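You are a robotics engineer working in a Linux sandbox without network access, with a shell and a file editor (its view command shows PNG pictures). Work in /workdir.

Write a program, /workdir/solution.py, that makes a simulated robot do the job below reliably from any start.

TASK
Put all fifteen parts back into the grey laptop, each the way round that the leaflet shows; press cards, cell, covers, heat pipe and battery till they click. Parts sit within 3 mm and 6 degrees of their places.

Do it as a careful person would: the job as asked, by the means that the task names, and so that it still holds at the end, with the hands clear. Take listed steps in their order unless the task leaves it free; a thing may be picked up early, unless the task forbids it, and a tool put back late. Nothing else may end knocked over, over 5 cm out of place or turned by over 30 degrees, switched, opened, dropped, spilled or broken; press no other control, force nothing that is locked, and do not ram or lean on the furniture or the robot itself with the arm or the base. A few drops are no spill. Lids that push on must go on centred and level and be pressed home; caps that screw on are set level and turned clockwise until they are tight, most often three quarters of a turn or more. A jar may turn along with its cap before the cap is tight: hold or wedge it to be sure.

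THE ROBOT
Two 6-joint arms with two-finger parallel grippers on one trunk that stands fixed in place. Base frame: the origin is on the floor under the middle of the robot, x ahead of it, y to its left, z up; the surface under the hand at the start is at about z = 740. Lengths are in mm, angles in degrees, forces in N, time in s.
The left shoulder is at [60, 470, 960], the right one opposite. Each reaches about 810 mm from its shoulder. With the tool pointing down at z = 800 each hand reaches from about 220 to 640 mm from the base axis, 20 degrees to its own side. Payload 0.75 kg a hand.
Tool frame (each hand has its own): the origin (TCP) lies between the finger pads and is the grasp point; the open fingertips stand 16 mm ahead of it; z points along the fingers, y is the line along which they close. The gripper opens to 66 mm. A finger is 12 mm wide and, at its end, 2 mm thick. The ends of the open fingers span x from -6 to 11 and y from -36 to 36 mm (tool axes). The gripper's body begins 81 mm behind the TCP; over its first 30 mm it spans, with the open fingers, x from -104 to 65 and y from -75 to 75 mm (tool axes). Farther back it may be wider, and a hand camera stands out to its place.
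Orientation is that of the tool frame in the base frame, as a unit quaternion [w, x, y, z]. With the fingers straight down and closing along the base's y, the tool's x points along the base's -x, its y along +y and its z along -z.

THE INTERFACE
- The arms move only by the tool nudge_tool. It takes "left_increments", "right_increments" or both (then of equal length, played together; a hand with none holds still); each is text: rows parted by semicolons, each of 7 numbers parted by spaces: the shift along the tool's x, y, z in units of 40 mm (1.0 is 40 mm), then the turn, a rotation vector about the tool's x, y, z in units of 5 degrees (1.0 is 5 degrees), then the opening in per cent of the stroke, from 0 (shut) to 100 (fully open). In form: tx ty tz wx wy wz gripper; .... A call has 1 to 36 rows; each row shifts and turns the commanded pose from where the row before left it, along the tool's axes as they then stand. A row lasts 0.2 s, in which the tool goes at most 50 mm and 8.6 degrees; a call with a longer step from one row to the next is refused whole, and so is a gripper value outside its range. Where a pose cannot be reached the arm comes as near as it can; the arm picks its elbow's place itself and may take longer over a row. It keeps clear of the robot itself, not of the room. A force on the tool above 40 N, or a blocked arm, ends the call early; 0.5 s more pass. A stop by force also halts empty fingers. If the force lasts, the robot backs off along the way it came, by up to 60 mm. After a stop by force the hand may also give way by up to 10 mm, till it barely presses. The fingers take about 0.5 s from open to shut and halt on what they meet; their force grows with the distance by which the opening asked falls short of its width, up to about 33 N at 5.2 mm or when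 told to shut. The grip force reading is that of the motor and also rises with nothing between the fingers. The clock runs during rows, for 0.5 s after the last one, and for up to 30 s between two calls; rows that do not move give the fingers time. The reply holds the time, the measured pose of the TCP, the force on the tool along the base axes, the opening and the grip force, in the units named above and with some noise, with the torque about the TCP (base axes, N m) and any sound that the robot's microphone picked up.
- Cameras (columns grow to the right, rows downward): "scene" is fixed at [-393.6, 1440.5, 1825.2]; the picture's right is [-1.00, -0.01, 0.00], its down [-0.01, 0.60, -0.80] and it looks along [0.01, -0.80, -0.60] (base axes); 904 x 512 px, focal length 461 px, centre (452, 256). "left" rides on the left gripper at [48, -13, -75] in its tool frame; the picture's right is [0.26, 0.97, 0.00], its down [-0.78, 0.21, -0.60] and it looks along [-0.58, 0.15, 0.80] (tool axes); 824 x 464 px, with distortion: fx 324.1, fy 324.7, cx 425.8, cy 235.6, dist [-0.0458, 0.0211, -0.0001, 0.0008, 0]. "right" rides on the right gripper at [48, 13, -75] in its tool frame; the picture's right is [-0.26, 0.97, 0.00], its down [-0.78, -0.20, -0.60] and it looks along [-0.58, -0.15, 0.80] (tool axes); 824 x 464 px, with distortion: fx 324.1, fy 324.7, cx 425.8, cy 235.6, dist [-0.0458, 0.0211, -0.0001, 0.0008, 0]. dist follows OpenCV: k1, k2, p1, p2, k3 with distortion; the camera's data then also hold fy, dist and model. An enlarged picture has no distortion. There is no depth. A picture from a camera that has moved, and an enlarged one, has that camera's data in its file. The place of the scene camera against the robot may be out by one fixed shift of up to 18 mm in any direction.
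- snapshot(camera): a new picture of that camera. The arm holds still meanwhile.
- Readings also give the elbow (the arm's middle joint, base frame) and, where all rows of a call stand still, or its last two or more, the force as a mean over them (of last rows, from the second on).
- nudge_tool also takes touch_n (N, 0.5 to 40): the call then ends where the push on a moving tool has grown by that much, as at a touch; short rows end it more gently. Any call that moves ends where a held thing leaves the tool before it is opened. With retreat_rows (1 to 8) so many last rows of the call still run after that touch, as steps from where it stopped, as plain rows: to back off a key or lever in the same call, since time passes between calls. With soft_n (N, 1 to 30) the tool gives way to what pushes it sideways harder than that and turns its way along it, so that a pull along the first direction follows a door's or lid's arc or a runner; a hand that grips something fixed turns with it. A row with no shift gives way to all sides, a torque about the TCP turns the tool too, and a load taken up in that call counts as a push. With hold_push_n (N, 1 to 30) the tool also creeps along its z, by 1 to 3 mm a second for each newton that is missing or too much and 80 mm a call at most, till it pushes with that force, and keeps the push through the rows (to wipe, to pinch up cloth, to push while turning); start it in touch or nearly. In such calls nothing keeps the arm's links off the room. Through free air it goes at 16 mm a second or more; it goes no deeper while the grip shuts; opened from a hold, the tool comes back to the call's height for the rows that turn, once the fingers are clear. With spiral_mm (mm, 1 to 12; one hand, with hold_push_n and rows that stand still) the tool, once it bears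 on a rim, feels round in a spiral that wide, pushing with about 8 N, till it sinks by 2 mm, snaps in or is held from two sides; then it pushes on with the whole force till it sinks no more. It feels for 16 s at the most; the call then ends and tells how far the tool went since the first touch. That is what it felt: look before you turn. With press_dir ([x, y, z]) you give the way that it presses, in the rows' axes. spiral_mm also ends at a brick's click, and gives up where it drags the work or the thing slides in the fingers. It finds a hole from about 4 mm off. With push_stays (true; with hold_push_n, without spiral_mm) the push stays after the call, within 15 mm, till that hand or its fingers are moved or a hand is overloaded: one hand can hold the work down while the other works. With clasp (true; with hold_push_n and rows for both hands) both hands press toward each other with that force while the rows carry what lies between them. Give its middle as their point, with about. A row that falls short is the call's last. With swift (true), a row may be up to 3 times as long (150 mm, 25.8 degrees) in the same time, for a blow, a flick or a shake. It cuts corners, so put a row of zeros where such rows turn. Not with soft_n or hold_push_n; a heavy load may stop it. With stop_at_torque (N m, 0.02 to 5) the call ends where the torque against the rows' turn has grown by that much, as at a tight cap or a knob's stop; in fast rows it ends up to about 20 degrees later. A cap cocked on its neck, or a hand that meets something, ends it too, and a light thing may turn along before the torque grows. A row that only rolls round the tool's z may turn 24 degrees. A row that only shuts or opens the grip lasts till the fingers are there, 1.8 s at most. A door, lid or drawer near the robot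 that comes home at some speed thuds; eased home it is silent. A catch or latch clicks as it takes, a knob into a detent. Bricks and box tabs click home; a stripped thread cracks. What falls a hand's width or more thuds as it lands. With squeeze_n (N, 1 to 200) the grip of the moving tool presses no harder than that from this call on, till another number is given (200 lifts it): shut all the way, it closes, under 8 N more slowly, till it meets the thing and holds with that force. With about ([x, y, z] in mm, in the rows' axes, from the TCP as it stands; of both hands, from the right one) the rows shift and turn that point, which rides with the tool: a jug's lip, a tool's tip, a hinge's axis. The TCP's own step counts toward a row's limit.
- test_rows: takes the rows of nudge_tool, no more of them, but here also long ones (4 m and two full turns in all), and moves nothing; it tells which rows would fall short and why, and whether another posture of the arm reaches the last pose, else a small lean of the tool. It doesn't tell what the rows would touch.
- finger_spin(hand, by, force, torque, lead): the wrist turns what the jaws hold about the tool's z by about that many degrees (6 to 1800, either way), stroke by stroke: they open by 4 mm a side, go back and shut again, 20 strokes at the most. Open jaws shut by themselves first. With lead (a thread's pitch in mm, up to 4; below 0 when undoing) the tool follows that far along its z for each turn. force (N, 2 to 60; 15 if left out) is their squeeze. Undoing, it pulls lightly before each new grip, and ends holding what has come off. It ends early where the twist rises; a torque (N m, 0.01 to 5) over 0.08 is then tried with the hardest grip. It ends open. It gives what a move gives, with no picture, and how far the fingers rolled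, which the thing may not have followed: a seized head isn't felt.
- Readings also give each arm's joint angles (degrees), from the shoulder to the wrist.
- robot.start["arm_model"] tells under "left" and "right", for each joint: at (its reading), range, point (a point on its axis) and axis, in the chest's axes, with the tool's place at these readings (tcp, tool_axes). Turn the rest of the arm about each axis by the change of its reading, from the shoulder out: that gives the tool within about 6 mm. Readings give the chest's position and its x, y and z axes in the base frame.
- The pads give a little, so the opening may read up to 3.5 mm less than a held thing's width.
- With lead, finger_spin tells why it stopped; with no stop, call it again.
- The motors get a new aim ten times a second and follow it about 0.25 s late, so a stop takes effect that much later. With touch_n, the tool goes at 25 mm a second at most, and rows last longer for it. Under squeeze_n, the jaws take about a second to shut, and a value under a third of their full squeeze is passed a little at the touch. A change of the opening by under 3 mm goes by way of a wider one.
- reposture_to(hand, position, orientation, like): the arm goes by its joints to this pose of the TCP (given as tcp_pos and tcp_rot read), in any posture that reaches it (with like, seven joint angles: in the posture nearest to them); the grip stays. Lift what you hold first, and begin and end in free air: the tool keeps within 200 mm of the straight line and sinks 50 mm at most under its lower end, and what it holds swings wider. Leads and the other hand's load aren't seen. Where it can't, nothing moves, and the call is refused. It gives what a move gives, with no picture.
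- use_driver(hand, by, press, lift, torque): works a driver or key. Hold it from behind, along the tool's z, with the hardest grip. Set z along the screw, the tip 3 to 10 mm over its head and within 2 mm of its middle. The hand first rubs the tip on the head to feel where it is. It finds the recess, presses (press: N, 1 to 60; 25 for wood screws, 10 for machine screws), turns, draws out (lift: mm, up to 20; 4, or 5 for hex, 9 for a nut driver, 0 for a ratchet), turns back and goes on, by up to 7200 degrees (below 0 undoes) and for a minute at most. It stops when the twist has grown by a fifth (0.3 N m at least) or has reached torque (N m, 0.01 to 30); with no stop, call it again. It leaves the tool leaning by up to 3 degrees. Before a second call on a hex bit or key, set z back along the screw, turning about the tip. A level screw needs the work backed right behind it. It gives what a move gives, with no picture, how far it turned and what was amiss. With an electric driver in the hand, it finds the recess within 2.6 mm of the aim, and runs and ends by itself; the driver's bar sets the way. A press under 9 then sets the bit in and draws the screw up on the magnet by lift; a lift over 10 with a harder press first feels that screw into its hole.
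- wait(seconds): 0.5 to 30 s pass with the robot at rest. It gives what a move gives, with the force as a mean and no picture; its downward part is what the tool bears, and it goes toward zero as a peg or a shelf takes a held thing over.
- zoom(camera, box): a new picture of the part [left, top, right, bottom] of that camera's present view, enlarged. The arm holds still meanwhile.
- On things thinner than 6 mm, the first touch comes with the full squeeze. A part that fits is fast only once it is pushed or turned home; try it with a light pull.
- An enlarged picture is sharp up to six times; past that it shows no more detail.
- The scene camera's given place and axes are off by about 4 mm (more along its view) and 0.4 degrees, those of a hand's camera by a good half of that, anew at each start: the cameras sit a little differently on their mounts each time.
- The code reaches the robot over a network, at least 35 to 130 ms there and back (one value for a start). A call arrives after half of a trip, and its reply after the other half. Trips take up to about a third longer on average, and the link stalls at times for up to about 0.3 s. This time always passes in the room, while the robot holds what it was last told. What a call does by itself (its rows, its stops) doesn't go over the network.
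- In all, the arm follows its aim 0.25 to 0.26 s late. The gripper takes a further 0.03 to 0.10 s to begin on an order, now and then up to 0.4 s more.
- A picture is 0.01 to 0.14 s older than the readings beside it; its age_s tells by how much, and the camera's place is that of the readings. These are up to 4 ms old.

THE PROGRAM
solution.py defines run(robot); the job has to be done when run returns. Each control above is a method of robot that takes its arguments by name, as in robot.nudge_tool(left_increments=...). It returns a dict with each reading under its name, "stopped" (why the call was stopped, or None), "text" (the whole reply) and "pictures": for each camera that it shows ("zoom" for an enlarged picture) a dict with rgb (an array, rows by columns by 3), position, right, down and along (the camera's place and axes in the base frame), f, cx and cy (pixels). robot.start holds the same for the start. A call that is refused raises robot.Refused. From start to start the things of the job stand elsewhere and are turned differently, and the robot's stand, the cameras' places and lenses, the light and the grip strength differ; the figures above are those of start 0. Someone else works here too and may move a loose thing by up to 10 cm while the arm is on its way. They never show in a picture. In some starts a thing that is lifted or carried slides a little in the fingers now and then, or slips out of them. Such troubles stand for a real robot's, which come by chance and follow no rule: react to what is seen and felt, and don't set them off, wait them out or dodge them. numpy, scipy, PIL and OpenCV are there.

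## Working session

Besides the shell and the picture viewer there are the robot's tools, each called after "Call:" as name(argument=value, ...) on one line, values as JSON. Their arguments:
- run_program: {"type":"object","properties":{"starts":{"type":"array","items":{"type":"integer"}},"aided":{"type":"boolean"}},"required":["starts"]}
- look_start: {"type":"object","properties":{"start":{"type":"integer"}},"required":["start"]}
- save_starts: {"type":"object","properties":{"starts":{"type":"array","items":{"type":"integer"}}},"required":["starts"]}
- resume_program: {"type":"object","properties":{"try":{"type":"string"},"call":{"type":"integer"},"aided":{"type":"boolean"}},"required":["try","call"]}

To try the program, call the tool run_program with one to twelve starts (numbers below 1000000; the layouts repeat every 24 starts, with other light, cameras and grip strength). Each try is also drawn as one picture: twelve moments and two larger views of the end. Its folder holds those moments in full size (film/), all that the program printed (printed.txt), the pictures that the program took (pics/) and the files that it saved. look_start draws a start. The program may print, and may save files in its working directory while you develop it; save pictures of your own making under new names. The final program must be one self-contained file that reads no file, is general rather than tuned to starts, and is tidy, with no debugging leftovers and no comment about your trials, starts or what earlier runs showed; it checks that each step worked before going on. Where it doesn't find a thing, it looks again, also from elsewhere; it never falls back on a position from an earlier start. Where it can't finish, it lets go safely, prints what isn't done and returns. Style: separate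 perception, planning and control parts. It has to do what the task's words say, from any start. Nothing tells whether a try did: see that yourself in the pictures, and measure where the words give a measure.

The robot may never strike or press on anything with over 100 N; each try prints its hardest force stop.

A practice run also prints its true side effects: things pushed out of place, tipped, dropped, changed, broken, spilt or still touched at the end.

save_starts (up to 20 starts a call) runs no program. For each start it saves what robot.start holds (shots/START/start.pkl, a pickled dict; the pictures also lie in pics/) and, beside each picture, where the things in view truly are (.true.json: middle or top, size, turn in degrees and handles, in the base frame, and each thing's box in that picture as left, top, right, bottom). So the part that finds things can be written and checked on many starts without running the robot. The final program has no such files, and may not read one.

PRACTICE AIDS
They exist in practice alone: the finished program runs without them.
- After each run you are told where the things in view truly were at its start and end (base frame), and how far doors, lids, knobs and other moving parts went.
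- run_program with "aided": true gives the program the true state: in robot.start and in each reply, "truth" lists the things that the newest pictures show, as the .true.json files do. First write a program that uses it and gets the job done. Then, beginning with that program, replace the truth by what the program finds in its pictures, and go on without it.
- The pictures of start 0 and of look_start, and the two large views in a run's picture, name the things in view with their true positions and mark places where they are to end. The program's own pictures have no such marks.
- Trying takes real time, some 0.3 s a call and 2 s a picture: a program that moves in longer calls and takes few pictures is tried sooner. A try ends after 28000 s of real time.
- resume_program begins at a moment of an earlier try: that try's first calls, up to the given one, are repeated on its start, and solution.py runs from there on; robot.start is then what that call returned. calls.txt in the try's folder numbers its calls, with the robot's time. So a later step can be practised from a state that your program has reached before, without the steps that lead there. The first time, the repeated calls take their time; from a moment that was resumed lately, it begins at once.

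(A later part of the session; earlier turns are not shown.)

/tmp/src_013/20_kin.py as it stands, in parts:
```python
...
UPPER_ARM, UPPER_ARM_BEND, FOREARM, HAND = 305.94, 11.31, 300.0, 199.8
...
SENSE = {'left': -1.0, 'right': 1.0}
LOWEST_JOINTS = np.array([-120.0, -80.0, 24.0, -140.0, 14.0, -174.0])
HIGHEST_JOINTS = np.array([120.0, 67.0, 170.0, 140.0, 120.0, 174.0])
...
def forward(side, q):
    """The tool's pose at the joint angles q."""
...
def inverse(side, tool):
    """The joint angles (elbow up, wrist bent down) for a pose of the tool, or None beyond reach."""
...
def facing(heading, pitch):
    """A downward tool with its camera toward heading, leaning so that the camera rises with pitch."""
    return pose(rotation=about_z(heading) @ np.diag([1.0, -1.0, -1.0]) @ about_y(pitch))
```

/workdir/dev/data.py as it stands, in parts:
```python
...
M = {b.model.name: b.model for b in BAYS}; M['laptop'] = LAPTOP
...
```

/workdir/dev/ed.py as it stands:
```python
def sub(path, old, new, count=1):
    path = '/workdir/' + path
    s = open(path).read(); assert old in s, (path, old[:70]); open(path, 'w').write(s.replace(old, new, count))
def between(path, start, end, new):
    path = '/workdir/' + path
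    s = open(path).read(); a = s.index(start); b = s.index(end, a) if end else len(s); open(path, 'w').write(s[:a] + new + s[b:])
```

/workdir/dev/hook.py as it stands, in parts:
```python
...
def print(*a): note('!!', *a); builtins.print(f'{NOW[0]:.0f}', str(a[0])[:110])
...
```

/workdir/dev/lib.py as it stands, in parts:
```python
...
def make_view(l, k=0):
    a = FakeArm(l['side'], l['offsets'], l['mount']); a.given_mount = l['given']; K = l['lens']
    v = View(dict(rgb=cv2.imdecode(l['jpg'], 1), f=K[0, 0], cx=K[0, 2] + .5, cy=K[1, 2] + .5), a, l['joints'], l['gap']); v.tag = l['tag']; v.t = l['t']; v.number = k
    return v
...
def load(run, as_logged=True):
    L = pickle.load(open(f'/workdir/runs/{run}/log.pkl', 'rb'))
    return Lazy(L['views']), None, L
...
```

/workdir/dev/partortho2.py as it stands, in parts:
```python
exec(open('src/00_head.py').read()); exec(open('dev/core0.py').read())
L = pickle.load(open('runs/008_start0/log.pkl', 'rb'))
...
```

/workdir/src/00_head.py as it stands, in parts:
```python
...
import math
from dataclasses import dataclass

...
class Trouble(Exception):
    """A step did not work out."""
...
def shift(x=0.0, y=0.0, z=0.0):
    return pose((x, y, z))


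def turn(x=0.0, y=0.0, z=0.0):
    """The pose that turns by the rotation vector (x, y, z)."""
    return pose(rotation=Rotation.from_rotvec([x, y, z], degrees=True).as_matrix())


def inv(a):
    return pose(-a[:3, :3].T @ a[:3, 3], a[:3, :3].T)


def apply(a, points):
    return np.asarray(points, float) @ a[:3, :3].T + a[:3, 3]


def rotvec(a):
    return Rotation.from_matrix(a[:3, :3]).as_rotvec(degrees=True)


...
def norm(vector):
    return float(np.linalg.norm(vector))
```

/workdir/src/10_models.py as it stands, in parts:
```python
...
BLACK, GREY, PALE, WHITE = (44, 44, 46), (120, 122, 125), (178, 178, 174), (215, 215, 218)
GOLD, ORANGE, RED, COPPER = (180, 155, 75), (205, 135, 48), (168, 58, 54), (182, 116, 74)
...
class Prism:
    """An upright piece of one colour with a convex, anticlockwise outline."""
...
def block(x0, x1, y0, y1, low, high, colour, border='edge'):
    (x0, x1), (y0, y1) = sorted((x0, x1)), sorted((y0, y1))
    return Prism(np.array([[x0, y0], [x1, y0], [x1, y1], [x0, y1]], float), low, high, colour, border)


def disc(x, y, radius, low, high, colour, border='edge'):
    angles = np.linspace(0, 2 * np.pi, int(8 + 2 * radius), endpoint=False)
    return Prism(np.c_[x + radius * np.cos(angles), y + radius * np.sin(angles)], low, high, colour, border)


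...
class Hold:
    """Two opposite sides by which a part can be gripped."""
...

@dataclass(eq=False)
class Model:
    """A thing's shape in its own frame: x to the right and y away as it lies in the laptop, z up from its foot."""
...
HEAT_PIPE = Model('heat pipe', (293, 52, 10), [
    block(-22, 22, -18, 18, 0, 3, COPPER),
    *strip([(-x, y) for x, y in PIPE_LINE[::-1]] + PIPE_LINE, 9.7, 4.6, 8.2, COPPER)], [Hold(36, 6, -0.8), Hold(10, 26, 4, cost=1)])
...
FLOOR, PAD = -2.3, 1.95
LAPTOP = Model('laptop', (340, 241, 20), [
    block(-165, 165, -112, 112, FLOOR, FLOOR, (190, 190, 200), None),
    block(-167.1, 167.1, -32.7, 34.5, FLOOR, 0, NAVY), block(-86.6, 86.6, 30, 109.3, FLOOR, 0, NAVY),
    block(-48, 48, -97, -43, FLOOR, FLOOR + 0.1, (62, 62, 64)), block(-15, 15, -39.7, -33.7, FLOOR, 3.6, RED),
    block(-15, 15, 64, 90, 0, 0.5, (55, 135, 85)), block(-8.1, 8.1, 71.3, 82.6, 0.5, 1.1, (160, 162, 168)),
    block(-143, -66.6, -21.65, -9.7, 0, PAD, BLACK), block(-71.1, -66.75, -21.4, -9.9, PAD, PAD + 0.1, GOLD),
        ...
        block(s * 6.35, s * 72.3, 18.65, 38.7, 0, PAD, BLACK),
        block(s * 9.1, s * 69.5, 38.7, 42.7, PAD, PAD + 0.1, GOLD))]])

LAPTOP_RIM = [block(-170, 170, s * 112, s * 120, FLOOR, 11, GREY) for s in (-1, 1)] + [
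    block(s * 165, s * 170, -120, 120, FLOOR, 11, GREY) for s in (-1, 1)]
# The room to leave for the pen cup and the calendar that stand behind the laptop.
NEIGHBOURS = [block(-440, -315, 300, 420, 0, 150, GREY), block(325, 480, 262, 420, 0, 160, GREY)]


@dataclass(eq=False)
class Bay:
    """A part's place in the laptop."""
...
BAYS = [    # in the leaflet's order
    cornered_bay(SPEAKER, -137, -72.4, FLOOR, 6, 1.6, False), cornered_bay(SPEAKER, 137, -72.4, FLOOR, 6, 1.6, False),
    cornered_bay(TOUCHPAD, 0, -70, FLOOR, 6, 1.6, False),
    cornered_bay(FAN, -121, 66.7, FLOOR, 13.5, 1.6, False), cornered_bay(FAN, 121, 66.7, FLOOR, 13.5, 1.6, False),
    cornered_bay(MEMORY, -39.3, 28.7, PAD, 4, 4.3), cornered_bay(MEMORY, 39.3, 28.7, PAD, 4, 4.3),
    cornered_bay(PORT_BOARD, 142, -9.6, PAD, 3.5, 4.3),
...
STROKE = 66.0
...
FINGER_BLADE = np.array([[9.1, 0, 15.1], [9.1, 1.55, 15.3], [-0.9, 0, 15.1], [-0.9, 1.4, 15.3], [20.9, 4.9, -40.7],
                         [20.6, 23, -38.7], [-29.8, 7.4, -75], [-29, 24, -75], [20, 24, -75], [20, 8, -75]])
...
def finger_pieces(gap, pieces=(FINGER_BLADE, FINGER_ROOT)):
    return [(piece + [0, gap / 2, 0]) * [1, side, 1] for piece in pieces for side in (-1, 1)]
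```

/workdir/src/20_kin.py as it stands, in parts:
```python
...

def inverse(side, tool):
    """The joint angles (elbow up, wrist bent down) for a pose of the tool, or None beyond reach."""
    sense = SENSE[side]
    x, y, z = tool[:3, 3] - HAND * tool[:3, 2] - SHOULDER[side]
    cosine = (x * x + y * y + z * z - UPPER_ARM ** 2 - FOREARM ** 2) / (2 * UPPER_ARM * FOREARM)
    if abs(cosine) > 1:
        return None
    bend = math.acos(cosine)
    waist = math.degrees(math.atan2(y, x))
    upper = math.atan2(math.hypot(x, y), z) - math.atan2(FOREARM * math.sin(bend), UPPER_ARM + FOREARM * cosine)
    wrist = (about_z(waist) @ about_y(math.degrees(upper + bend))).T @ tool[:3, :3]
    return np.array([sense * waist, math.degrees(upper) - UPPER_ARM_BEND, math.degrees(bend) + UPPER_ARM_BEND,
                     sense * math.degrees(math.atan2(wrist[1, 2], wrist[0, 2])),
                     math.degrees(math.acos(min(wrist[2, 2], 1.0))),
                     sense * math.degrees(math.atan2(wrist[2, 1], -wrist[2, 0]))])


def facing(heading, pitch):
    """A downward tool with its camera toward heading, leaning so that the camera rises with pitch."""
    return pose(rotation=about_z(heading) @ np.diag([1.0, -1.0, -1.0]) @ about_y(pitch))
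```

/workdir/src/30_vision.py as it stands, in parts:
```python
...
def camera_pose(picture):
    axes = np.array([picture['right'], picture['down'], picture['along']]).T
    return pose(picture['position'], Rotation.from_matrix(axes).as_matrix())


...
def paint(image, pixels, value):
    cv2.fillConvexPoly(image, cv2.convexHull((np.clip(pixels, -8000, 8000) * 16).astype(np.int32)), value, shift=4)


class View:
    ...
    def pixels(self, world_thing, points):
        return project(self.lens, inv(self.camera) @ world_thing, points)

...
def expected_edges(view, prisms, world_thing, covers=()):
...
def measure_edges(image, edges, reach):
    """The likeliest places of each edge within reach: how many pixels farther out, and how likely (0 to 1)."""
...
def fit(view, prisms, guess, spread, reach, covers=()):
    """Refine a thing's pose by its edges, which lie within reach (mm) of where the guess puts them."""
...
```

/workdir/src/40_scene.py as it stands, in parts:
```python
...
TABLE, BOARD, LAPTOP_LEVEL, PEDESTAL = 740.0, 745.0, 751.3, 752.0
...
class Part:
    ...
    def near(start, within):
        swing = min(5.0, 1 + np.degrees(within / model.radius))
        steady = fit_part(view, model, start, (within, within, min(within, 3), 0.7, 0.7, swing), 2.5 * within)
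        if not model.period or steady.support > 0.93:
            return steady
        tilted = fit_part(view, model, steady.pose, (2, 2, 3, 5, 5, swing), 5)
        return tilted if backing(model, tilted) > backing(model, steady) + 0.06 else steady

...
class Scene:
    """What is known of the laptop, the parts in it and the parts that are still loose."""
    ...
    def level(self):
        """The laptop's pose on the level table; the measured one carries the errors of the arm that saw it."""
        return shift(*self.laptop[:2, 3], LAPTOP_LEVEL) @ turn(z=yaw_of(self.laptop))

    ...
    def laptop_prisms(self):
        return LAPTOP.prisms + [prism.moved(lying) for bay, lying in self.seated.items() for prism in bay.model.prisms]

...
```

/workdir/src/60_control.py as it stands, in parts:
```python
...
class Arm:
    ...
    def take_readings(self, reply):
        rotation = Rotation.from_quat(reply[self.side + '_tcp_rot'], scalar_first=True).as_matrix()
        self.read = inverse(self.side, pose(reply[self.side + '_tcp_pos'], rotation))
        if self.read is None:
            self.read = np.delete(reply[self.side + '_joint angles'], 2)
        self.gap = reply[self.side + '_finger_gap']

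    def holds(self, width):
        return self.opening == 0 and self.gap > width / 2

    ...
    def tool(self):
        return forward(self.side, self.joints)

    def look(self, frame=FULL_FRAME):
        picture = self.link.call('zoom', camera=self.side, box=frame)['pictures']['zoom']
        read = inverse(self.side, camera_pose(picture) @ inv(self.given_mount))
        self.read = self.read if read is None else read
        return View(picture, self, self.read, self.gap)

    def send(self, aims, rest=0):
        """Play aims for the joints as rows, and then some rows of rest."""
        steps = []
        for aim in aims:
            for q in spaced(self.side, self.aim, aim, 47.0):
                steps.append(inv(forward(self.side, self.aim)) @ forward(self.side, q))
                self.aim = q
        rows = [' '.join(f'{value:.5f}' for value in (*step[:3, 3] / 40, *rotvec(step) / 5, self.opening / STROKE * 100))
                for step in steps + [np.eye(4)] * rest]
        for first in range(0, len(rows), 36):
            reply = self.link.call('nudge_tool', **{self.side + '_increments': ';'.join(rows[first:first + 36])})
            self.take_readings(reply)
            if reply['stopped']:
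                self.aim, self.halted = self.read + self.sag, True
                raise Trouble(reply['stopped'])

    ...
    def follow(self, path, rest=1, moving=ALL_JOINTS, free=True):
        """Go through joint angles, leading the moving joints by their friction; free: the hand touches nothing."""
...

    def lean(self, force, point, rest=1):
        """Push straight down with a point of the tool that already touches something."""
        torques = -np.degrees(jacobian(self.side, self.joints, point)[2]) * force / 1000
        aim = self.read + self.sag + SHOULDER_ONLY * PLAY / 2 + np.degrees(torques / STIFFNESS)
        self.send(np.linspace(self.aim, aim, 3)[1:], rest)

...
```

View /tmp/a.png

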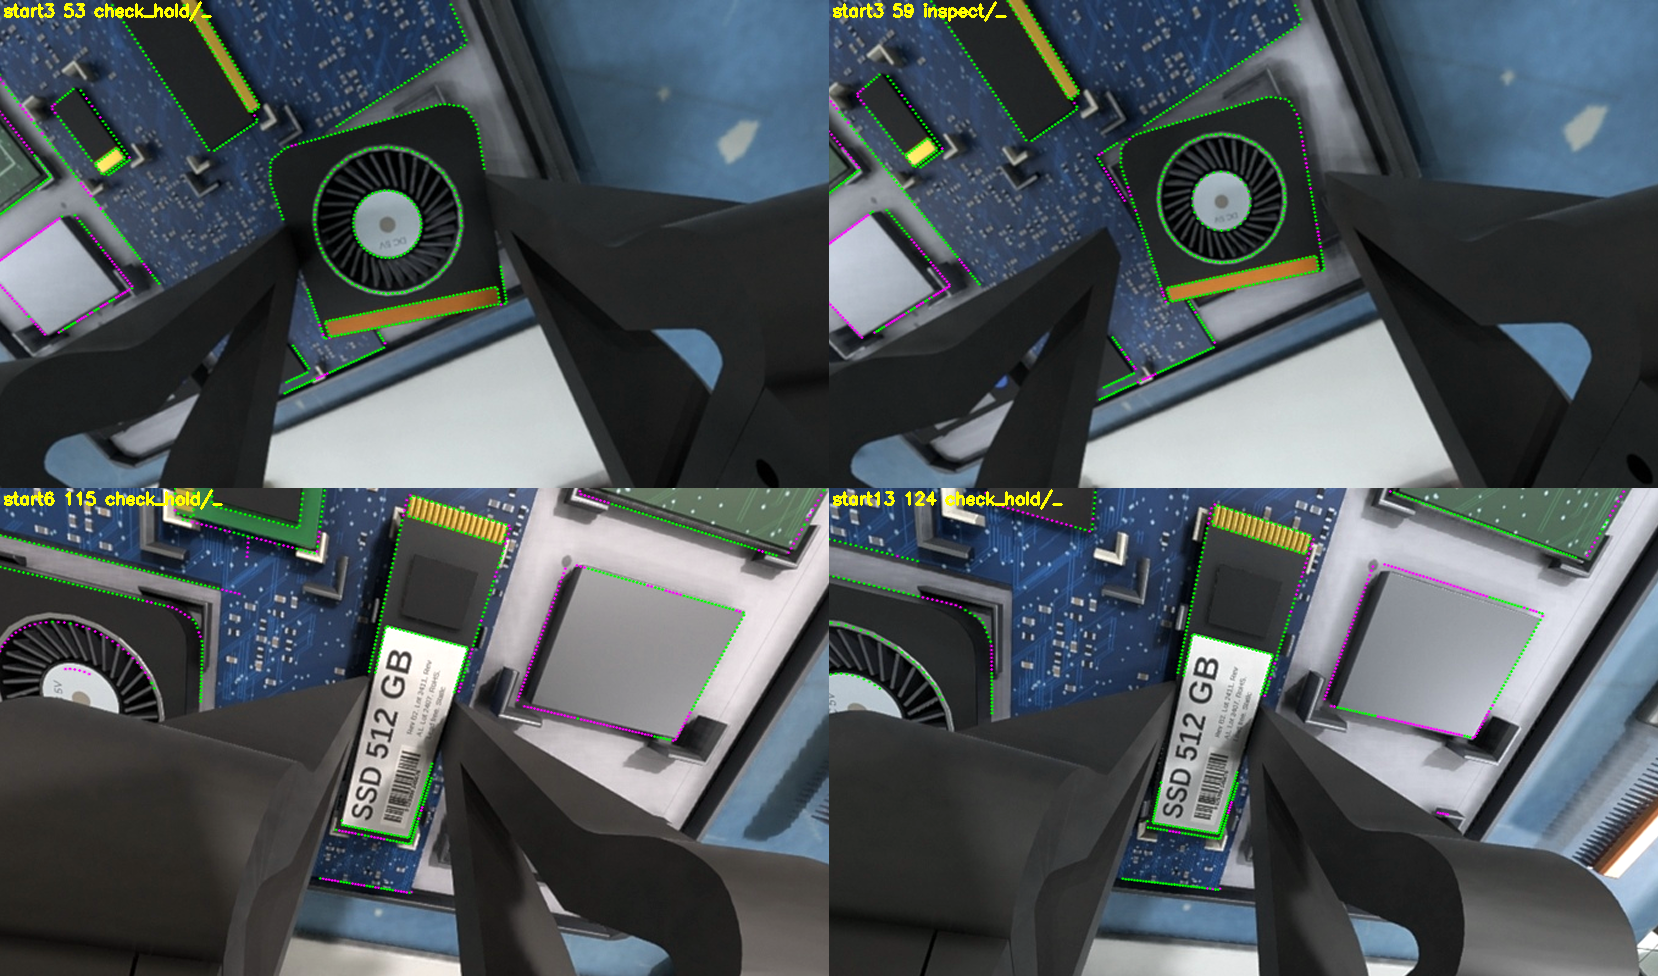

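```bash
cd /workdir && export OMP_NUM_THREADS=1 && cat > /tmp/lt.py <<'E'
exec(open('/workdir/dev/data.py').read())
import collections
rng=np.random.default_rng(0); false=[]; res=collections.defaultdict(list)
for run in sorted(glob.glob('runs/014*/log.pkl')):
    L=pickle.load(open(run,'rb'))
    for k,n,T,g,s in L['seen']:
        if n!='laptop' or rng.random()>0.4: continue
        l=L['views'][k]; v=make_view(l,k); sc=Scene(T); sc.seated={BAYS[i]:X for i,X in l['seated'].items()}
        cov=[(M[x[1]],x[2]) for x in L['seen'] if x[0]==k and x[1]!='laptop'][-1:]
        P=sc.laptop_prisms()
        if rng.random()<0.4:
            a=rng.uniform(0,6.3); d=rng.uniform(10,40); f=fit(v,P,sc.level@shift(d*np.cos(a),d*np.sin(a))@turn(z=rng.normal(0,2)),(3,3,2,.5,.5,.8),9,cov)
            e=norm(apply(f.pose,apply(inv(T),v.tool[:3,3]))-v.tool[:3,3])
            if e>3: false.append((round(float(f.support),2),int(f.length)))
        e=expected_edges(v,P,T,cov); off,w=measure_edges(v.image,e,6); j=(w*(abs(off)<6)).argmax(1); o=off[np.arange(len(j)),j]; ww=w[np.arange(len(j)),j]
        for p,nn,px,oo,w1 in zip(e.points,e.normals,e.pixels,o,ww):
            for i,pr in enumerate(LAPTOP.prisms):
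                if min(abs(p[2]-pr.high),abs(p[2]-pr.low))<1e-6 and abs(cv2.pointPolygonTest(pr.outline.astype('f4'),(float(p[0]),float(p[1])),True))<1e-3:
                    if len(pr.outline)==4:
                        sd=np.argmin([abs(p[1]-pr.outline[0,1]),abs(p[0]-pr.outline[1,0]),abs(p[1]-pr.outline[2,1]),abs(p[0]-pr.outline[0,0])]); out=np.array([[0,-1,0],[1,0,0],[0,1,0],[-1,0,0]][sd],float)
                    else: sd=4; out=np.r_[p[:2]-pr.outline.mean(0),0]; out/=norm(out)
                    sc_=((v.pixels(T,(p+0.1*out)[None])[0]-px)@nn)*10
                    res[i,['y-','x+','y+','x-','r'][sd],'low' if p[2]<pr.high-0.5 else 'top'].append(oo/sc_ if w1>0.5 else np.nan); break
print(len(false),sorted(false)[::-1][:25])
for k in sorted(res):
    a=np.array(res[k]); pr=LAPTOP.prisms[k[0]]
    if len(a)>300 and (abs(np.nanmedian(a))>0.25 or np.mean(abs(a)<0.6)<0.55): print(k,pr.outline.min(0),pr.outline.max(0),len(a),'found',round(np.mean(~np.isnan(a)),2),'q',np.nanpercentile(a,[25,50,75]))
E
python /tmp/lt.py
```

```text
132 [(0.67, 664), (0.64, 1252), (0.64, 733), (0.61, 723), (0.6, 927), (0.57, 1571), (0.54, 647), (0.51, 1666), (0.51, 883), (0.49, 804), (0.48, 1601), (0.48, 1026), (0.47, 1046), (0.44, 675), (0.43, 764), (0.42, 1036), (0.42, 737), (0.41, 1043), (0.4, 2129), (0.4, 1284), (0.4, 1284), (0.4, 1003), (0.39, 1233), (0.39, 1228), (0.38, 1439)]
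(1, 'y+', 'low') [-167.1  -32.7] [167.1  34.5] 3955 found 0.95 q [1.26 1.62 2.17]
(4, 'x-', 'top') [-15.  -39.7] [ 15.  -33.7] 497 found 0.89 q [-0.55 -0.25  0.31]
(4, 'y+', 'low') [-15.  -39.7] [ 15.  -33.7] 2687 found 0.95 q [-1.45 -0.79 -0.17]
(4, 'y-', 'top') [-15.  -39.7] [ 15.  -33.7] 2533 found 0.98 q [-0.33  0.13  1.24]
(7, 'y+', 'low') [-143.    -21.65] [-66.6  -9.7] 3862 found 0.99 q [0.09 1.29 1.69]
(7, 'y+', 'top') [-143.    -21.65] [-66.6  -9.7] 1377 found 0.99 q [-0.1   0.28  1.31]
(9, 'y+', 'low') [ 33.3  -21.65] [59.4 -9.7] 563 found 1.0 q [0.1  0.47 1.52]
(15, 'x-', 'top') [-96.9 -92.2] [-62.4 -45.9] 3606 found 0.94 q [-0.32  0.    0.84]
(15, 'y+', 'top') [-96.9 -92.2] [-62.4 -45.9] 1229 found 0.99 q [-0.6  -0.38 -0.13]
(20, 'x+', 'low') [ 62.4 -92.2] [ 96.9 -45.9] 1939 found 0.97 q [-0.24  0.76  1.26]
(20, 'y+', 'low') [ 62.4 -92.2] [ 96.9 -45.9] 1471 found 0.91 q [0.13 0.44 1.19]
(20, 'y+', 'top') [ 62.4 -92.2] [ 96.9 -45.9] 810 found 0.92 q [-0.77  0.06  0.86]
(20, 'y-', 'top') [ 62.4 -92.2] [ 96.9 -45.9] 1650 found 0.79 q [-0.59 -0.05  0.52]
```

```bash
cd /workdir && cp -r src src_014 && cat > /tmp/e1.py <<'E'
exec(open('/workdir/dev/ed.py').read())
# ---- head
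sub('src/00_head.py','''def rotvec(a):''','''def apply_each(poses, points):
    """The points as moved by one pose, or by each of many."""
    return points @ poses[..., :3, :3].swapaxes(-1, -2) + poses[..., None, :3, 3]


def rotvec(a):''')
# ---- kinematics
between('src/20_kin.py','def inverse(side, tool):','def facing(','''def inverse(side, tool):
    """The joint angles (elbow up, wrist bent down) for one or many poses of the tool; stretched out beyond reach."""
    sense = SENSE[side]
    x, y, z = (tool[..., :3, 3] - HAND * tool[..., :3, 2] - SHOULDER[side]).T
    bend = np.arccos(np.clip((x * x + y * y + z * z - UPPER_ARM ** 2 - FOREARM ** 2) / (2 * UPPER_ARM * FOREARM), -1, 1))
    waist = np.arctan2(y, x)
    upper = np.arctan2(np.hypot(x, y), z) - np.arctan2(FOREARM * np.sin(bend), UPPER_ARM + FOREARM * np.cos(bend))
    along_x, along_y, up = tool.T[:3, :3].swapaxes(0, 1)
    out, aside = np.cos(waist) * along_x + np.sin(waist) * along_y, np.cos(waist) * along_y - np.sin(waist) * along_x
    below = np.cos(upper + bend) * out - np.sin(upper + bend) * up
    ahead = np.sin(upper + bend) * out + np.cos(upper + bend) * up
    angles = np.degrees([sense * waist, upper, bend, sense * np.arctan2(aside[2], below[2]),
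                         np.arccos(ahead[2].clip(-1, 1)), sense * np.arctan2(ahead[1], -ahead[0])])
    return angles.T + [0, -UPPER_ARM_BEND, UPPER_ARM_BEND, 0, 0, 0]


''')
# ---- models
between('src/10_models.py','# The room to leave for the pen cup','@dataclass(eq=False)\nclass Bay','''# The room to leave for the pen cup and the calendar that stand behind the laptop.
NEIGHBOURS = [block(-440, -315, 300, 420, 0, 150, GREY),
              Prism(np.array([[323, 322], [461, 285], [492, 400], [354, 437]]), 0, 160, GREY)]


''')
sub('src/10_models.py','''        block(s * 9.1, s * 69.5, 38.7, 42.7, PAD, PAD + 0.1, GOLD))]])''','''        block(s * 9.1, s * 69.5, 38.7, 42.7, PAD, PAD + 0.1, GOLD))]],
    [Hold(8, 20, 3, middle=(x, -116)) for x in (-95, 95)])''')
# ---- control
sub('src/60_control.py','''        if self.read is None:
            self.read = np.delete(reply[self.side + '_joint angles'], 2)
''','')
sub('src/60_control.py','''        read = inverse(self.side, camera_pose(picture) @ inv(self.given_mount))
        self.read = self.read if read is None else read
''','''        self.read = inverse(self.side, camera_pose(picture) @ inv(self.given_mount))
''')
sub('src/60_control.py','''            if reply['stopped']:
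                self.aim, self.halted = self.read + self.sag, True
                raise Trouble(reply['stopped'])''','''            hitches = [reply['stopped']] + [text for name, text in reply.items() if 'out of reach' in name]
            if any(hitches):
                self.aim, self.halted = self.read + self.sag, True
                raise Trouble('; '.join(filter(None, hitches)))''')
sub('src/60_control.py','''    def lean(self, force''','''    def haul(self, goal, point):
        """Drag something heavy to a pose, adding to the aim whatever the load holds the hand back by."""
        unloaded = self.sag
        try:
            for _ in range(5):
                if norm(pose_error(self.tool, goal, point)[:2]) > 4:
                    self.reach(goal, point, 6)
        finally:
            self.sag = unloaded
        self.follow([self.joints], free=False)

    def lean(self, force''')
E
python /tmp/e1.py
cat > src/50_plan.py <<'E'

# ---------------------------------------------------------------- planning: postures and paths

PLATFORM_FRONT, PLATFORM_TOP, BASE_RADIUS = 174.0, 855.0, 100.0    # the robot's own body, with the room it keeps
# Points on the gripper's body, the block opposite its camera, the camera and the wrist, in the tool's frame.
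GRIPPER = np.array([[x, y, z] for xs, ys, zs in (
    ((-35, -2, 30), np.linspace(-75, 75, 11), (-81, -111)), ((-104, -85, -60), (-24, -8, 8, 24), (-81, -125)),
    ((50, 70), np.linspace(-38, 38, 6), (-72, -125)), ((-45, 45), (-45, 45), (-200,)))
    for x in xs for y in ys for z in zs], float)
FINGER_SKIN = np.array([[x, y, 15.2 - back] for back in (0, 2, 5, 10, 20, 35) for y in (0, 1.5 + 0.38 * back)
                        for x in np.linspace(-0.9 - 0.32 * back, 9.1 + 0.21 * back, 5)])
FINGERTIP = FINGER_BLADE[[2, 0]]    # the two corners of a tip, the second on the camera's side
CARRYING_ROOM = 16.0
FOLD = np.array([0, -0.5, 1, 0, -0.5, 0])    # the change of the joints that draws the hand in


def leeway(q):
    """How far each joint is from its nearer limit."""
    return np.minimum(q - LOWEST_JOINTS, HIGHEST_JOINTS - q)


def strain(side, tools):
    """What poses of the tool cost the arm; infinite where it cannot take them or those just above them."""
    room = np.minimum(leeway(inverse(side, tools)), leeway(inverse(side, shift(z=25) @ tools)))
    costs = ((1 - room / 12).clip(0) + 3 * (1 - room / 2).clip(0)).sum(-1)
    return np.where(room.min(-1) < 0, math.inf, costs)


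def pose_error(tool, goal, point):
    """The shift of a point of the tool and the turn, in the base's axes, that take the tool to the goal."""
    return np.r_[apply(goal, point) - apply(tool, point), rotvec(goal @ inv(tool))]


def jacobian(side, q, point):
    tool = forward(side, q)
    return np.array([pose_error(tool, forward(side, q + 0.01 * axis), point) for axis in np.eye(6)]).T / 0.01


def nearest_posture(side, tool, near, point):
    """The posture for a pose of the tool; at the arm's limits the tool leans so that the point still gets there."""
    q = inverse(side, tool)
    if leeway(q).min() >= 0 and abs(q[5] - near[5]) < 120:
        return q
    return least_squares(lambda q: pose_error(forward(side, q), tool, point) * [1, 1, 1, 0.2, 0.2, 0.6],
                         np.clip(near, LOWEST_JOINTS, HIGHEST_JOINTS), bounds=(LOWEST_JOINTS, HIGHEST_JOINTS)).x


def bearing(side, point):
    """The direction from an arm's shoulder to a point."""
    return math.degrees(math.atan2(point[1] - SHOULDER[side][1], point[0] - SHOULDER[side][0]))


def stretch(points):
    """How far points are from the nearer shoulder, seen from above."""
    return np.min([np.linalg.norm((points - shoulder)[..., :2], axis=-1) for shoulder in SHOULDER.values()], axis=0)


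def viewpoint(side, mount, target, distance, heading):
    """A posture that shows target in the part of the picture above the fingers, from as steeply as it can."""
    upright = facing(heading, 16.0) @ shift(*-apply(mount, distance * np.array([0, -0.33, 0.94])))
    outward = bearing(side, target)
    for lean in (0, -10, 10, -20, 20, -30, -40):
        tool = shift(*target) @ turn(z=outward) @ turn(y=lean) @ turn(z=-outward) @ upright
        q = inverse(side, tool)
        if leeway(q).min() >= 0 and stretch(apply(tool, GRIPPER)).min() > BASE_RADIUS + 10:
            return q
    return None


def spaced(side, start, end, step):
    """Joint angles from start (left out) to end, so close that the tool goes step mm at most between them."""
    for count in itertools.count(1):
        path = np.linspace(start, end, count + 1)
        tools = [forward(side, q) for q in path]
        moves = (inv(a) @ b for a, b in zip(tools, tools[1:]))
        if all(norm(move[:3, 3]) <= step and norm(rotvec(move)) <= step * 0.18 for move in moves):
            return list(path[1:])


def raised(side, q, height):
    """The posture with the hand so much higher, by the shoulder alone."""
    reach = norm(forward(side, q)[:2, 3] - SHOULDER[side][:2])
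    return q - np.eye(6)[1] * np.degrees(height / reach)


class Relief:
    """The heights of everything that the hands could meet, on a millimetre grid."""
    CORNER, CELLS = np.array([0, -850]), np.array([1100, 1700])

    def __init__(self, scene, without=None):
        self.heights = np.full(self.CELLS[::-1], TABLE - 10, np.float32)
        self.firm = np.zeros(self.CELLS[::-1], np.uint8)    # where a part could be laid on top
        posts = LAPTOP_RIM + [post for bay in BAYS for post in bay.guides]
        shapes = [(apply(scene.level, prism.corners()), 1) for prism in scene.laptop_prisms()]
        shapes += [(apply(scene.level, post.corners()), 0) for post in posts]
        shapes += [(apply(part.pose, prism.corners()), 0) for part in scene.loose if part is not without
                   for prism in part.model.prisms]
        shapes += [(corners, 0) for corners in scene.surroundings]
        for corners, firm in sorted(shapes, key=lambda shape: shape[0][:, 2].max()):
            paint(self.heights, corners[:, :2] - self.CORNER, float(corners[:, 2].max()))
            paint(self.firm, corners[:, :2] - self.CORNER, firm)
        self.near = cv2.dilate(self.heights, np.ones((3, 3)))
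        self.around = np.maximum(cv2.dilate(self.heights, np.ones((17, 17))), PEDESTAL)
        self.around[:, :int(PLATFORM_FRONT - self.CORNER[0])] = PLATFORM_TOP
        for x, y, z in SHOULDER.values():
            paint(self.around, disc(x, y, BASE_RADIUS, 0, 0, GREY).outline - self.CORNER, z + 100)

    def under(self, grid, points):
        cells = np.clip(np.round(points[..., :2]).astype(int) - self.CORNER, 0, self.CELLS - 1)
        return grid[cells[..., 1], cells[..., 0]]

    def room(self, heights, points):
        return (points[..., 2] - self.under(heights, points)).min(-1)

    def crowding(self, tools, opening):
        """What it costs to bring the hand to poses; infinite where it would hit something."""
        fingers = self.room(self.near, apply_each(tools, np.vstack(finger_pieces(opening, [FINGER_SKIN]))))
        body = self.room(self.around, apply_each(tools, GRIPPER))
        costs = (0.8 - fingers).clip(0) + 6 * (-1 - fingers).clip(0) + (9 - body).clip(0) / 3
        return np.where((fingers < -2.5) | (body < 3), math.inf, costs)

    def reach_costs(self, side, tools, opening):
        """Strain and crowding together, for many poses of the tool."""
        costs = strain(side, tools)
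        costs[costs < math.inf] += self.crowding(tools[costs < math.inf], opening)
        return costs


def route(side, start, end, relief, load, step):
    """A low path between two postures that keeps the hand and its load (points in the tool's frame) clear."""
    points, plain = np.vstack([GRIPPER, load]), np.array([start] + spaced(side, start, end, step))
    arch = np.sin(np.linspace(0, np.pi, len(plain))).clip(0) ** 0.6
    options = []
    for fold in (0, 12, 25, 45, -15):
        path = np.clip(plain + fold * arch[:, None] * FOLD, LOWEST_JOINTS, HIGHEST_JOINTS)
        lifts = np.zeros(len(path))
        for k, q in enumerate(path):
            while lifts[k] < 400 and relief.room(
                    relief.around, apply(forward(side, raised(side, q, lifts[k])), points)) < CARRYING_ROOM:
                lifts[k] += 4 + lifts[k] / 10
        lifts = np.max([np.r_[lifts[1:], 0], lifts, np.r_[0, lifts[:-1]]], axis=0)
        lifts = np.minimum(np.maximum.accumulate(lifts), np.maximum.accumulate(lifts[::-1])[::-1])
        options.append((lifts.max() + abs(fold), [raised(side, q, lift) for q, lift in zip(path, lifts)]))
        if lifts.max() < 25:
            break
    return min(options, key=lambda option: option[0])[1] + [end]
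E
cat > src/55_grasp.py <<'E'

# ---------------------------------------------------------------- planning: grasps

PITCHES = (-33, -27, -21, -14, -7, 0, 7, 14, 21, 27, 32, 35, 37.5)
JAW_MARGIN = 4.5
TIPPINGS = (0, 5, 10, 15, 20, 25, 30, 35)
STOPOVER_COST = 6.0    # of setting a part down in the laptop, to take it with the other hand or another grasp
DRAG = 40.0            # how far a part that cannot be gripped is drawn over the table
EASY_REACH = 690.0     # the stretch up to which the bays are easy to fill


@dataclass(eq=False)
class Grasp:
    part_tool: np.ndarray
    hold: Hold
    cost: float


@dataclass
class Pick:
    cost: float
    side: str = None
    grasp: Grasp = None
    spin: float = 0.0    # the turn about the part's z that the grasp is taken with

    @property
    def part_tool(self):
        return turn(z=self.spin) @ self.grasp.part_tool


@dataclass
class Put:
    cost: float
    lying: np.ndarray = None      # the part's pose in the laptop's frame
    standing: np.ndarray = None   # and its pose as it is let go, which may be tipped on an edge
    final: bool = False


def cheapest(options):
    return min(options, key=lambda option: option.cost)


def touching(heading, pitch, roll=0.0):
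    """The tool with the lowest part of its fingertips on the origin."""
    lean = facing(heading, pitch) @ turn(x=roll)
    corners = apply(lean, FINGERTIP)
    share = np.clip(0.5 - pitch / 70, 0, 1)
    x, y, _ = (1 - share) * corners[0] + share * corners[1]
    return shift(-x, -y, -corners[:, 2].min()) @ lean


@functools.cache
def grasps_of(model):
    """The ways to hold a part; a thick one can also be held near its top."""
    return [Grasp(shift(*hold.middle, hold.height + higher) @ turn(z=hold.heading) @ shift(x=offset) @ touching(flip, pitch),
                  hold, hold.cost + ((pitch - 16) / 22) ** 2 + 3 * abs(offset) / model.radius + 2 * higher)
            for hold in model.holds for flip in (0, 180) for pitch in PITCHES
            for offset in np.unique(np.linspace(-hold.span, hold.span, 5))
            for higher in ((0, 2) if hold.height > 0 else (0,))]


def spins_for(model, hold):
    """The angles by which the jaws may stand askew; they turn the part straight as they shut."""
    if model.period == 0:
        return range(0, 360, 30)
    if model is HEAT_PIPE or hold.width > 55:
        return (0,)
    return (0, -12, 12, -24, 24) if hold.width < 45 else (0, -12, 12)


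def jaws_for(hold, skew=0.0):
    """The opening with which to come down round a part."""
    return min(hold.width / math.cos(math.radians(skew)) + 2 * JAW_MARGIN + abs(skew) / 3, STROKE)


def tipped(model, lying, angle):
    """A part's pose in the laptop when it stands on its near edge, tipped toward the robot."""
    way = math.copysign(1, lying[1, 1])
    edge = shift(y=-way * model.prisms[0].outline[:, 1].max())
    return lying @ edge @ turn(x=way * angle) @ inv(edge)


@functools.cache
def footprint(model):
    xs, ys = (np.linspace(-size / 2, size / 2, size // 2) for size in model.size[:2])
    return np.array(list(itertools.product(xs, ys, [0])))


class Errand:
    """The planner for bringing one part to its bay, directly or by way of a stopover."""

    def __init__(self, scene, part, bay):
        self.laptop, self.part, self.model, self.bay = scene.level, part, part.model, bay
        self.relief = Relief(scene, without=part)
        foot = apply(part.pose, footprint(self.model))
        sunk = np.median(self.relief.under(self.relief.heights, foot) - foot[:, 2])
        self.start = shift(z=max(sunk, 0)) @ part.pose
        seats = [bay.seat @ turn(z=spin) for spin in np.arange(0, 360, self.model.period or 90)]
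        self.finals = [Put(angle / 2, seat, tipped(self.model, seat, angle), True) for angle in TIPPINGS for seat in seats]

    def choose(self, puts, side, part_tool, width):
        """The best of some puts for a hand that holds the part so."""
        if not puts:
            return Put(math.inf)
        tools = self.laptop @ np.array([put.standing for put in puts]) @ part_tool
        costs = self.relief.reach_costs(side, tools, width + 3) + [put.cost for put in puts]
        return replace(puts[costs.argmin()], cost=costs.min())

    def resting(self, place):
        """The pose in which the part would lie steadily over a place in the laptop, or None."""
        relief, foot = self.relief, footprint(self.model)
        points = apply(self.laptop @ place, foot)
        heights = relief.under(relief.heights, points)
        bearing_points = heights > heights.max() - 0.5
        if not relief.under(relief.firm, points[bearing_points]).all():
            return None
        border = relief.under(relief.near, apply(self.laptop @ place, foot * (1 + 4 / np.array(self.model.size))))
        base = cv2.convexHull(foot[bearing_points, :2].astype(np.float32))
        if border.max() > heights.max() + 0.5 or cv2.pointPolygonTest(base, (0, 0), True) < 7:
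            return None
        return shift(z=heights.max() - LAPTOP_LEVEL) @ place

    @functools.cached_property
    def finishes(self):
        """The picks from which the part could go straight into its bay, cheapest first."""
        picks = [Pick(grasp.cost + self.choose(self.finals, side, grasp.part_tool, grasp.hold.width).cost, side, grasp)
                 for side in SHOULDER for grasp in grasps_of(self.model)]
        return sorted((pick for pick in picks if pick.cost < math.inf), key=lambda pick: pick.cost)

    @functools.cached_property
    def stopovers(self):
        """Where the part could be set down, with the cost of going on from there."""
        spins = [turn(z=yaw) for yaw in range(0, 180, 15)]
        places = [self.resting(shift(x, y) @ spin) for x in range(-140, 141, 10) for y in range(-85, 86, 15) for spin in spins]
        places = [lying @ spin for spin in (np.eye(4), turn(z=180)) for lying in places if lying is not None]
        if not places or not self.finishes:
            return []
        lyings = self.laptop @ np.array(places)
        onward = np.min([pick.cost + self.relief.reach_costs(pick.side, lyings @ pick.part_tool, jaws_for(pick.grasp.hold))
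                         for pick in self.finishes[:50]], axis=0)
        return [Put(STOPOVER_COST + cost, lying, lying) for cost, lying in zip(onward, places) if cost < math.inf]

    def best_put(self, side, part_tool, width, limit=math.inf):
        """Where a hand should bring the part that it holds so; what costs more than limit is of no interest."""
        best = self.choose(self.finals, side, part_tool, width)
        limit = min(limit, best.cost)
        if limit <= STOPOVER_COST:
            return best
        return cheapest([best, self.choose([put for put in self.stopovers if put.cost < limit], side, part_tool, width)])

    def skew(self, spin):
        return spin if self.model.period else 0.0

    def picks(self, side, hold, spin):
        """The picks by one hand at a hold, with what each costs at the part's present place."""
        grasps, skew = [grasp for grasp in grasps_of(self.model) if grasp.hold is hold], self.skew(spin)
        tools = self.start @ turn(z=spin) @ np.array([grasp.part_tool for grasp in grasps])
        costs = self.relief.reach_costs(side, tools, jaws_for(hold, skew)) + abs(skew) * max(self.model.radius, 40) / 200
        return [Pick(grasp.cost + cost, side, grasp, spin) for grasp, cost in zip(grasps, costs) if cost < math.inf]

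    def best_pick(self, tried):
        """The hand and grasp with which to take the part: askew if need be, and unlike the picks already tried."""
        picks = [pick for side in SHOULDER for hold in self.model.holds for spin in spins_for(self.model, hold)
                 for pick in self.picks(side, hold, spin)]
        for pick, old in itertools.product(picks, tried):
            if pick.side == old.side and pick.grasp.hold is old.grasp.hold:
                pick.cost += 1.5 * math.exp(-norm(pick.part_tool[:3, 3] - old.part_tool[:3, 3]) / 8)
        best, weighed = Pick(math.inf), set()
        for pick in sorted(picks, key=lambda pick: pick.cost):
            if pick.cost < best.cost and (pick.side, pick.grasp) not in weighed:
                weighed.add((pick.side, pick.grasp))
                pick.cost += self.best_put(pick.side, pick.grasp.part_tool, pick.grasp.hold.width, best.cost - pick.cost).cost
                best = cheapest([best, pick])
        return best

    def crowding(self, pick, wider=0.0):
        opening = min(jaws_for(pick.grasp.hold, self.skew(pick.spin)) + wider, STROKE)
        return self.relief.crowding(self.start @ pick.part_tool, opening)

    def widest_jaws(self, pick):
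        """The opening with which to come down round the part: wider than needed where there is room."""
        wider = 0
        while wider < 6 and self.crowding(pick, wider + 2) <= self.crowding(pick) + 0.1:
            wider += 2
        return min(jaws_for(pick.grasp.hold, self.skew(pick.spin)) + wider, STROKE)


# ---------------------------------------------------------------- planning: pressing and dragging

@dataclass
class Touch:
    cost: float
    side: str
    part_tool: np.ndarray
    move: np.ndarray    # the shift over the table that the hand is to make in touch


@functools.cache
def leans():
    """The poses of the tool with its shut fingertips on the origin, and what each costs."""
    angles = list(itertools.product(range(0, 360, 15), (-45, -39) + PITCHES, (0, -15, 15, -28, 28, -40, 40)))
    return (np.array([touching(*angle) for angle in angles]),
            np.array([((pitch - 12) / 15) ** 2 + (roll / 15) ** 2 for _, pitch, roll in angles]))


def top_spots(model):
    """Points on a part's top that a fingertip may bear on, its middle first."""
    a, b = np.minimum(0.3 * np.array(model.size[:2]), 16)
    spots = [(x, y, max(prism.high for prism in model.prisms
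                        if cv2.pointPolygonTest(prism.outline.astype(np.float32), (x, y), True) > -4))
             for x, y in ((0, 0), (-a, 0), (a, 0), (0, -b), (0, b))]
    return [spot for spot in spots if spot[2] > spots[0][2] - 1.5]


def best_touch(errand, arm, move=np.eye(4)):
    """How to bear on a part with shut fingertips, if possible with the arm that is there."""
    poses, lean_costs = leans()
    options = []
    for side, (k, spot) in itertools.product(SHOULDER, enumerate(top_spots(errand.model))):
        tools = shift(*apply(errand.start, spot)) @ poses
        turns = np.degrees(np.arccos(np.clip((tools[:, :3, :3] * arm.tool[:3, :3]).sum((1, 2)) / 2 - 0.5, -1, 1)))
        costs = lean_costs + 3 * (k > 0) + (turns / 60 if side == arm.side else 4) + np.maximum(*(
            errand.relief.reach_costs(side, shift(z=1) @ poses, 0) for poses in (tools, move @ tools)))
        options.append(Touch(costs.min(), side, inv(errand.start) @ tools[costs.argmin()], move))
    return cheapest(options)


def best_drag(errand, arm):
    """How to draw a part by a fingertip toward the middle of the arms' reach, where nothing is in its way."""
    relief, foot = errand.relief, apply(errand.start, footprint(errand.model))
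    moves = [shift(*apply(turn(z=angle), [DRAG, 0, 0])) for angle in range(0, 360, 20)]

    def awkwardness(move):
        middle = apply(move, errand.start[:3, 3])
        swept = np.vstack([foot + share * move[:3, 3] for share in (0.3, 0.6, 1)])
        blocked = max(0, -relief.room(relief.heights, swept) - 1)
        return abs(stretch(middle) - 450) + 3 * max(0, 320 - middle[0]) + 10 * blocked

    touches = (best_touch(errand, arm, move) for move in sorted(moves, key=awkwardness)[:3])
    return next((touch for touch in touches if touch.cost < math.inf), None)


def best_haul(scene):
    """How to draw the laptop nearer by its rim, or None if its bays are within easy reach as it lies."""
    seats = apply(scene.level, [bay.seat[:3, 3] for bay in BAYS])
    others = np.vstack([np.full(3, math.inf)] + [apply(part.pose, footprint(part.model)) for part in scene.loose])
    clear = np.array(LAPTOP.size[:2]) / 2 + 3
    moves = [shift(x, y) for x in (0, -15, -27) for y in range(-32, 33, 8)]
    moves = [move for move in moves if (np.abs(apply(inv(move @ scene.level), others)[:, :2]) > clear).any(1).all()]
    if stretch(seats).max() < EASY_REACH or not moves:
        return None
    move = min(moves, key=lambda move: stretch(apply(move, seats)).max())
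    relief, grasps, options = Relief(scene), grasps_of(LAPTOP), []
    tools = scene.level @ np.array([grasp.part_tool for grasp in grasps])
    off_line = np.abs(np.cross(tools[:, :3, 3] - scene.level[:3, 3], move[:3, 3])[:, 2]) / max(norm(move[:3, 3]), 1)
    for side in SHOULDER:
        costs = relief.reach_costs(side, tools, jaws_for(LAPTOP.holds[0])) + strain(side, move @ tools)
        costs += off_line / 25 + [grasp.cost for grasp in grasps]
        options.append(Touch(costs.min(), side, grasps[costs.argmin()].part_tool, move))
    return cheapest(options) if cheapest(options).cost < math.inf else None
E
sed -i 's/^from dataclasses import dataclass$/from dataclasses import dataclass, replace/' src/00_head.py
cat dev/ed.py
```

```text
def sub(path, old, new, count=1):
    path = '/workdir/' + path
    s = open(path).read(); assert old in s, (path, old[:70]); open(path, 'w').write(s.replace(old, new, count))
def between(path, start, end, new):
    path = '/workdir/' + path
    s = open(path).read(); a = s.index(start); b = s.index(end, a) if end else len(s); open(path, 'w').write(s[:a] + new + s[b:])
```

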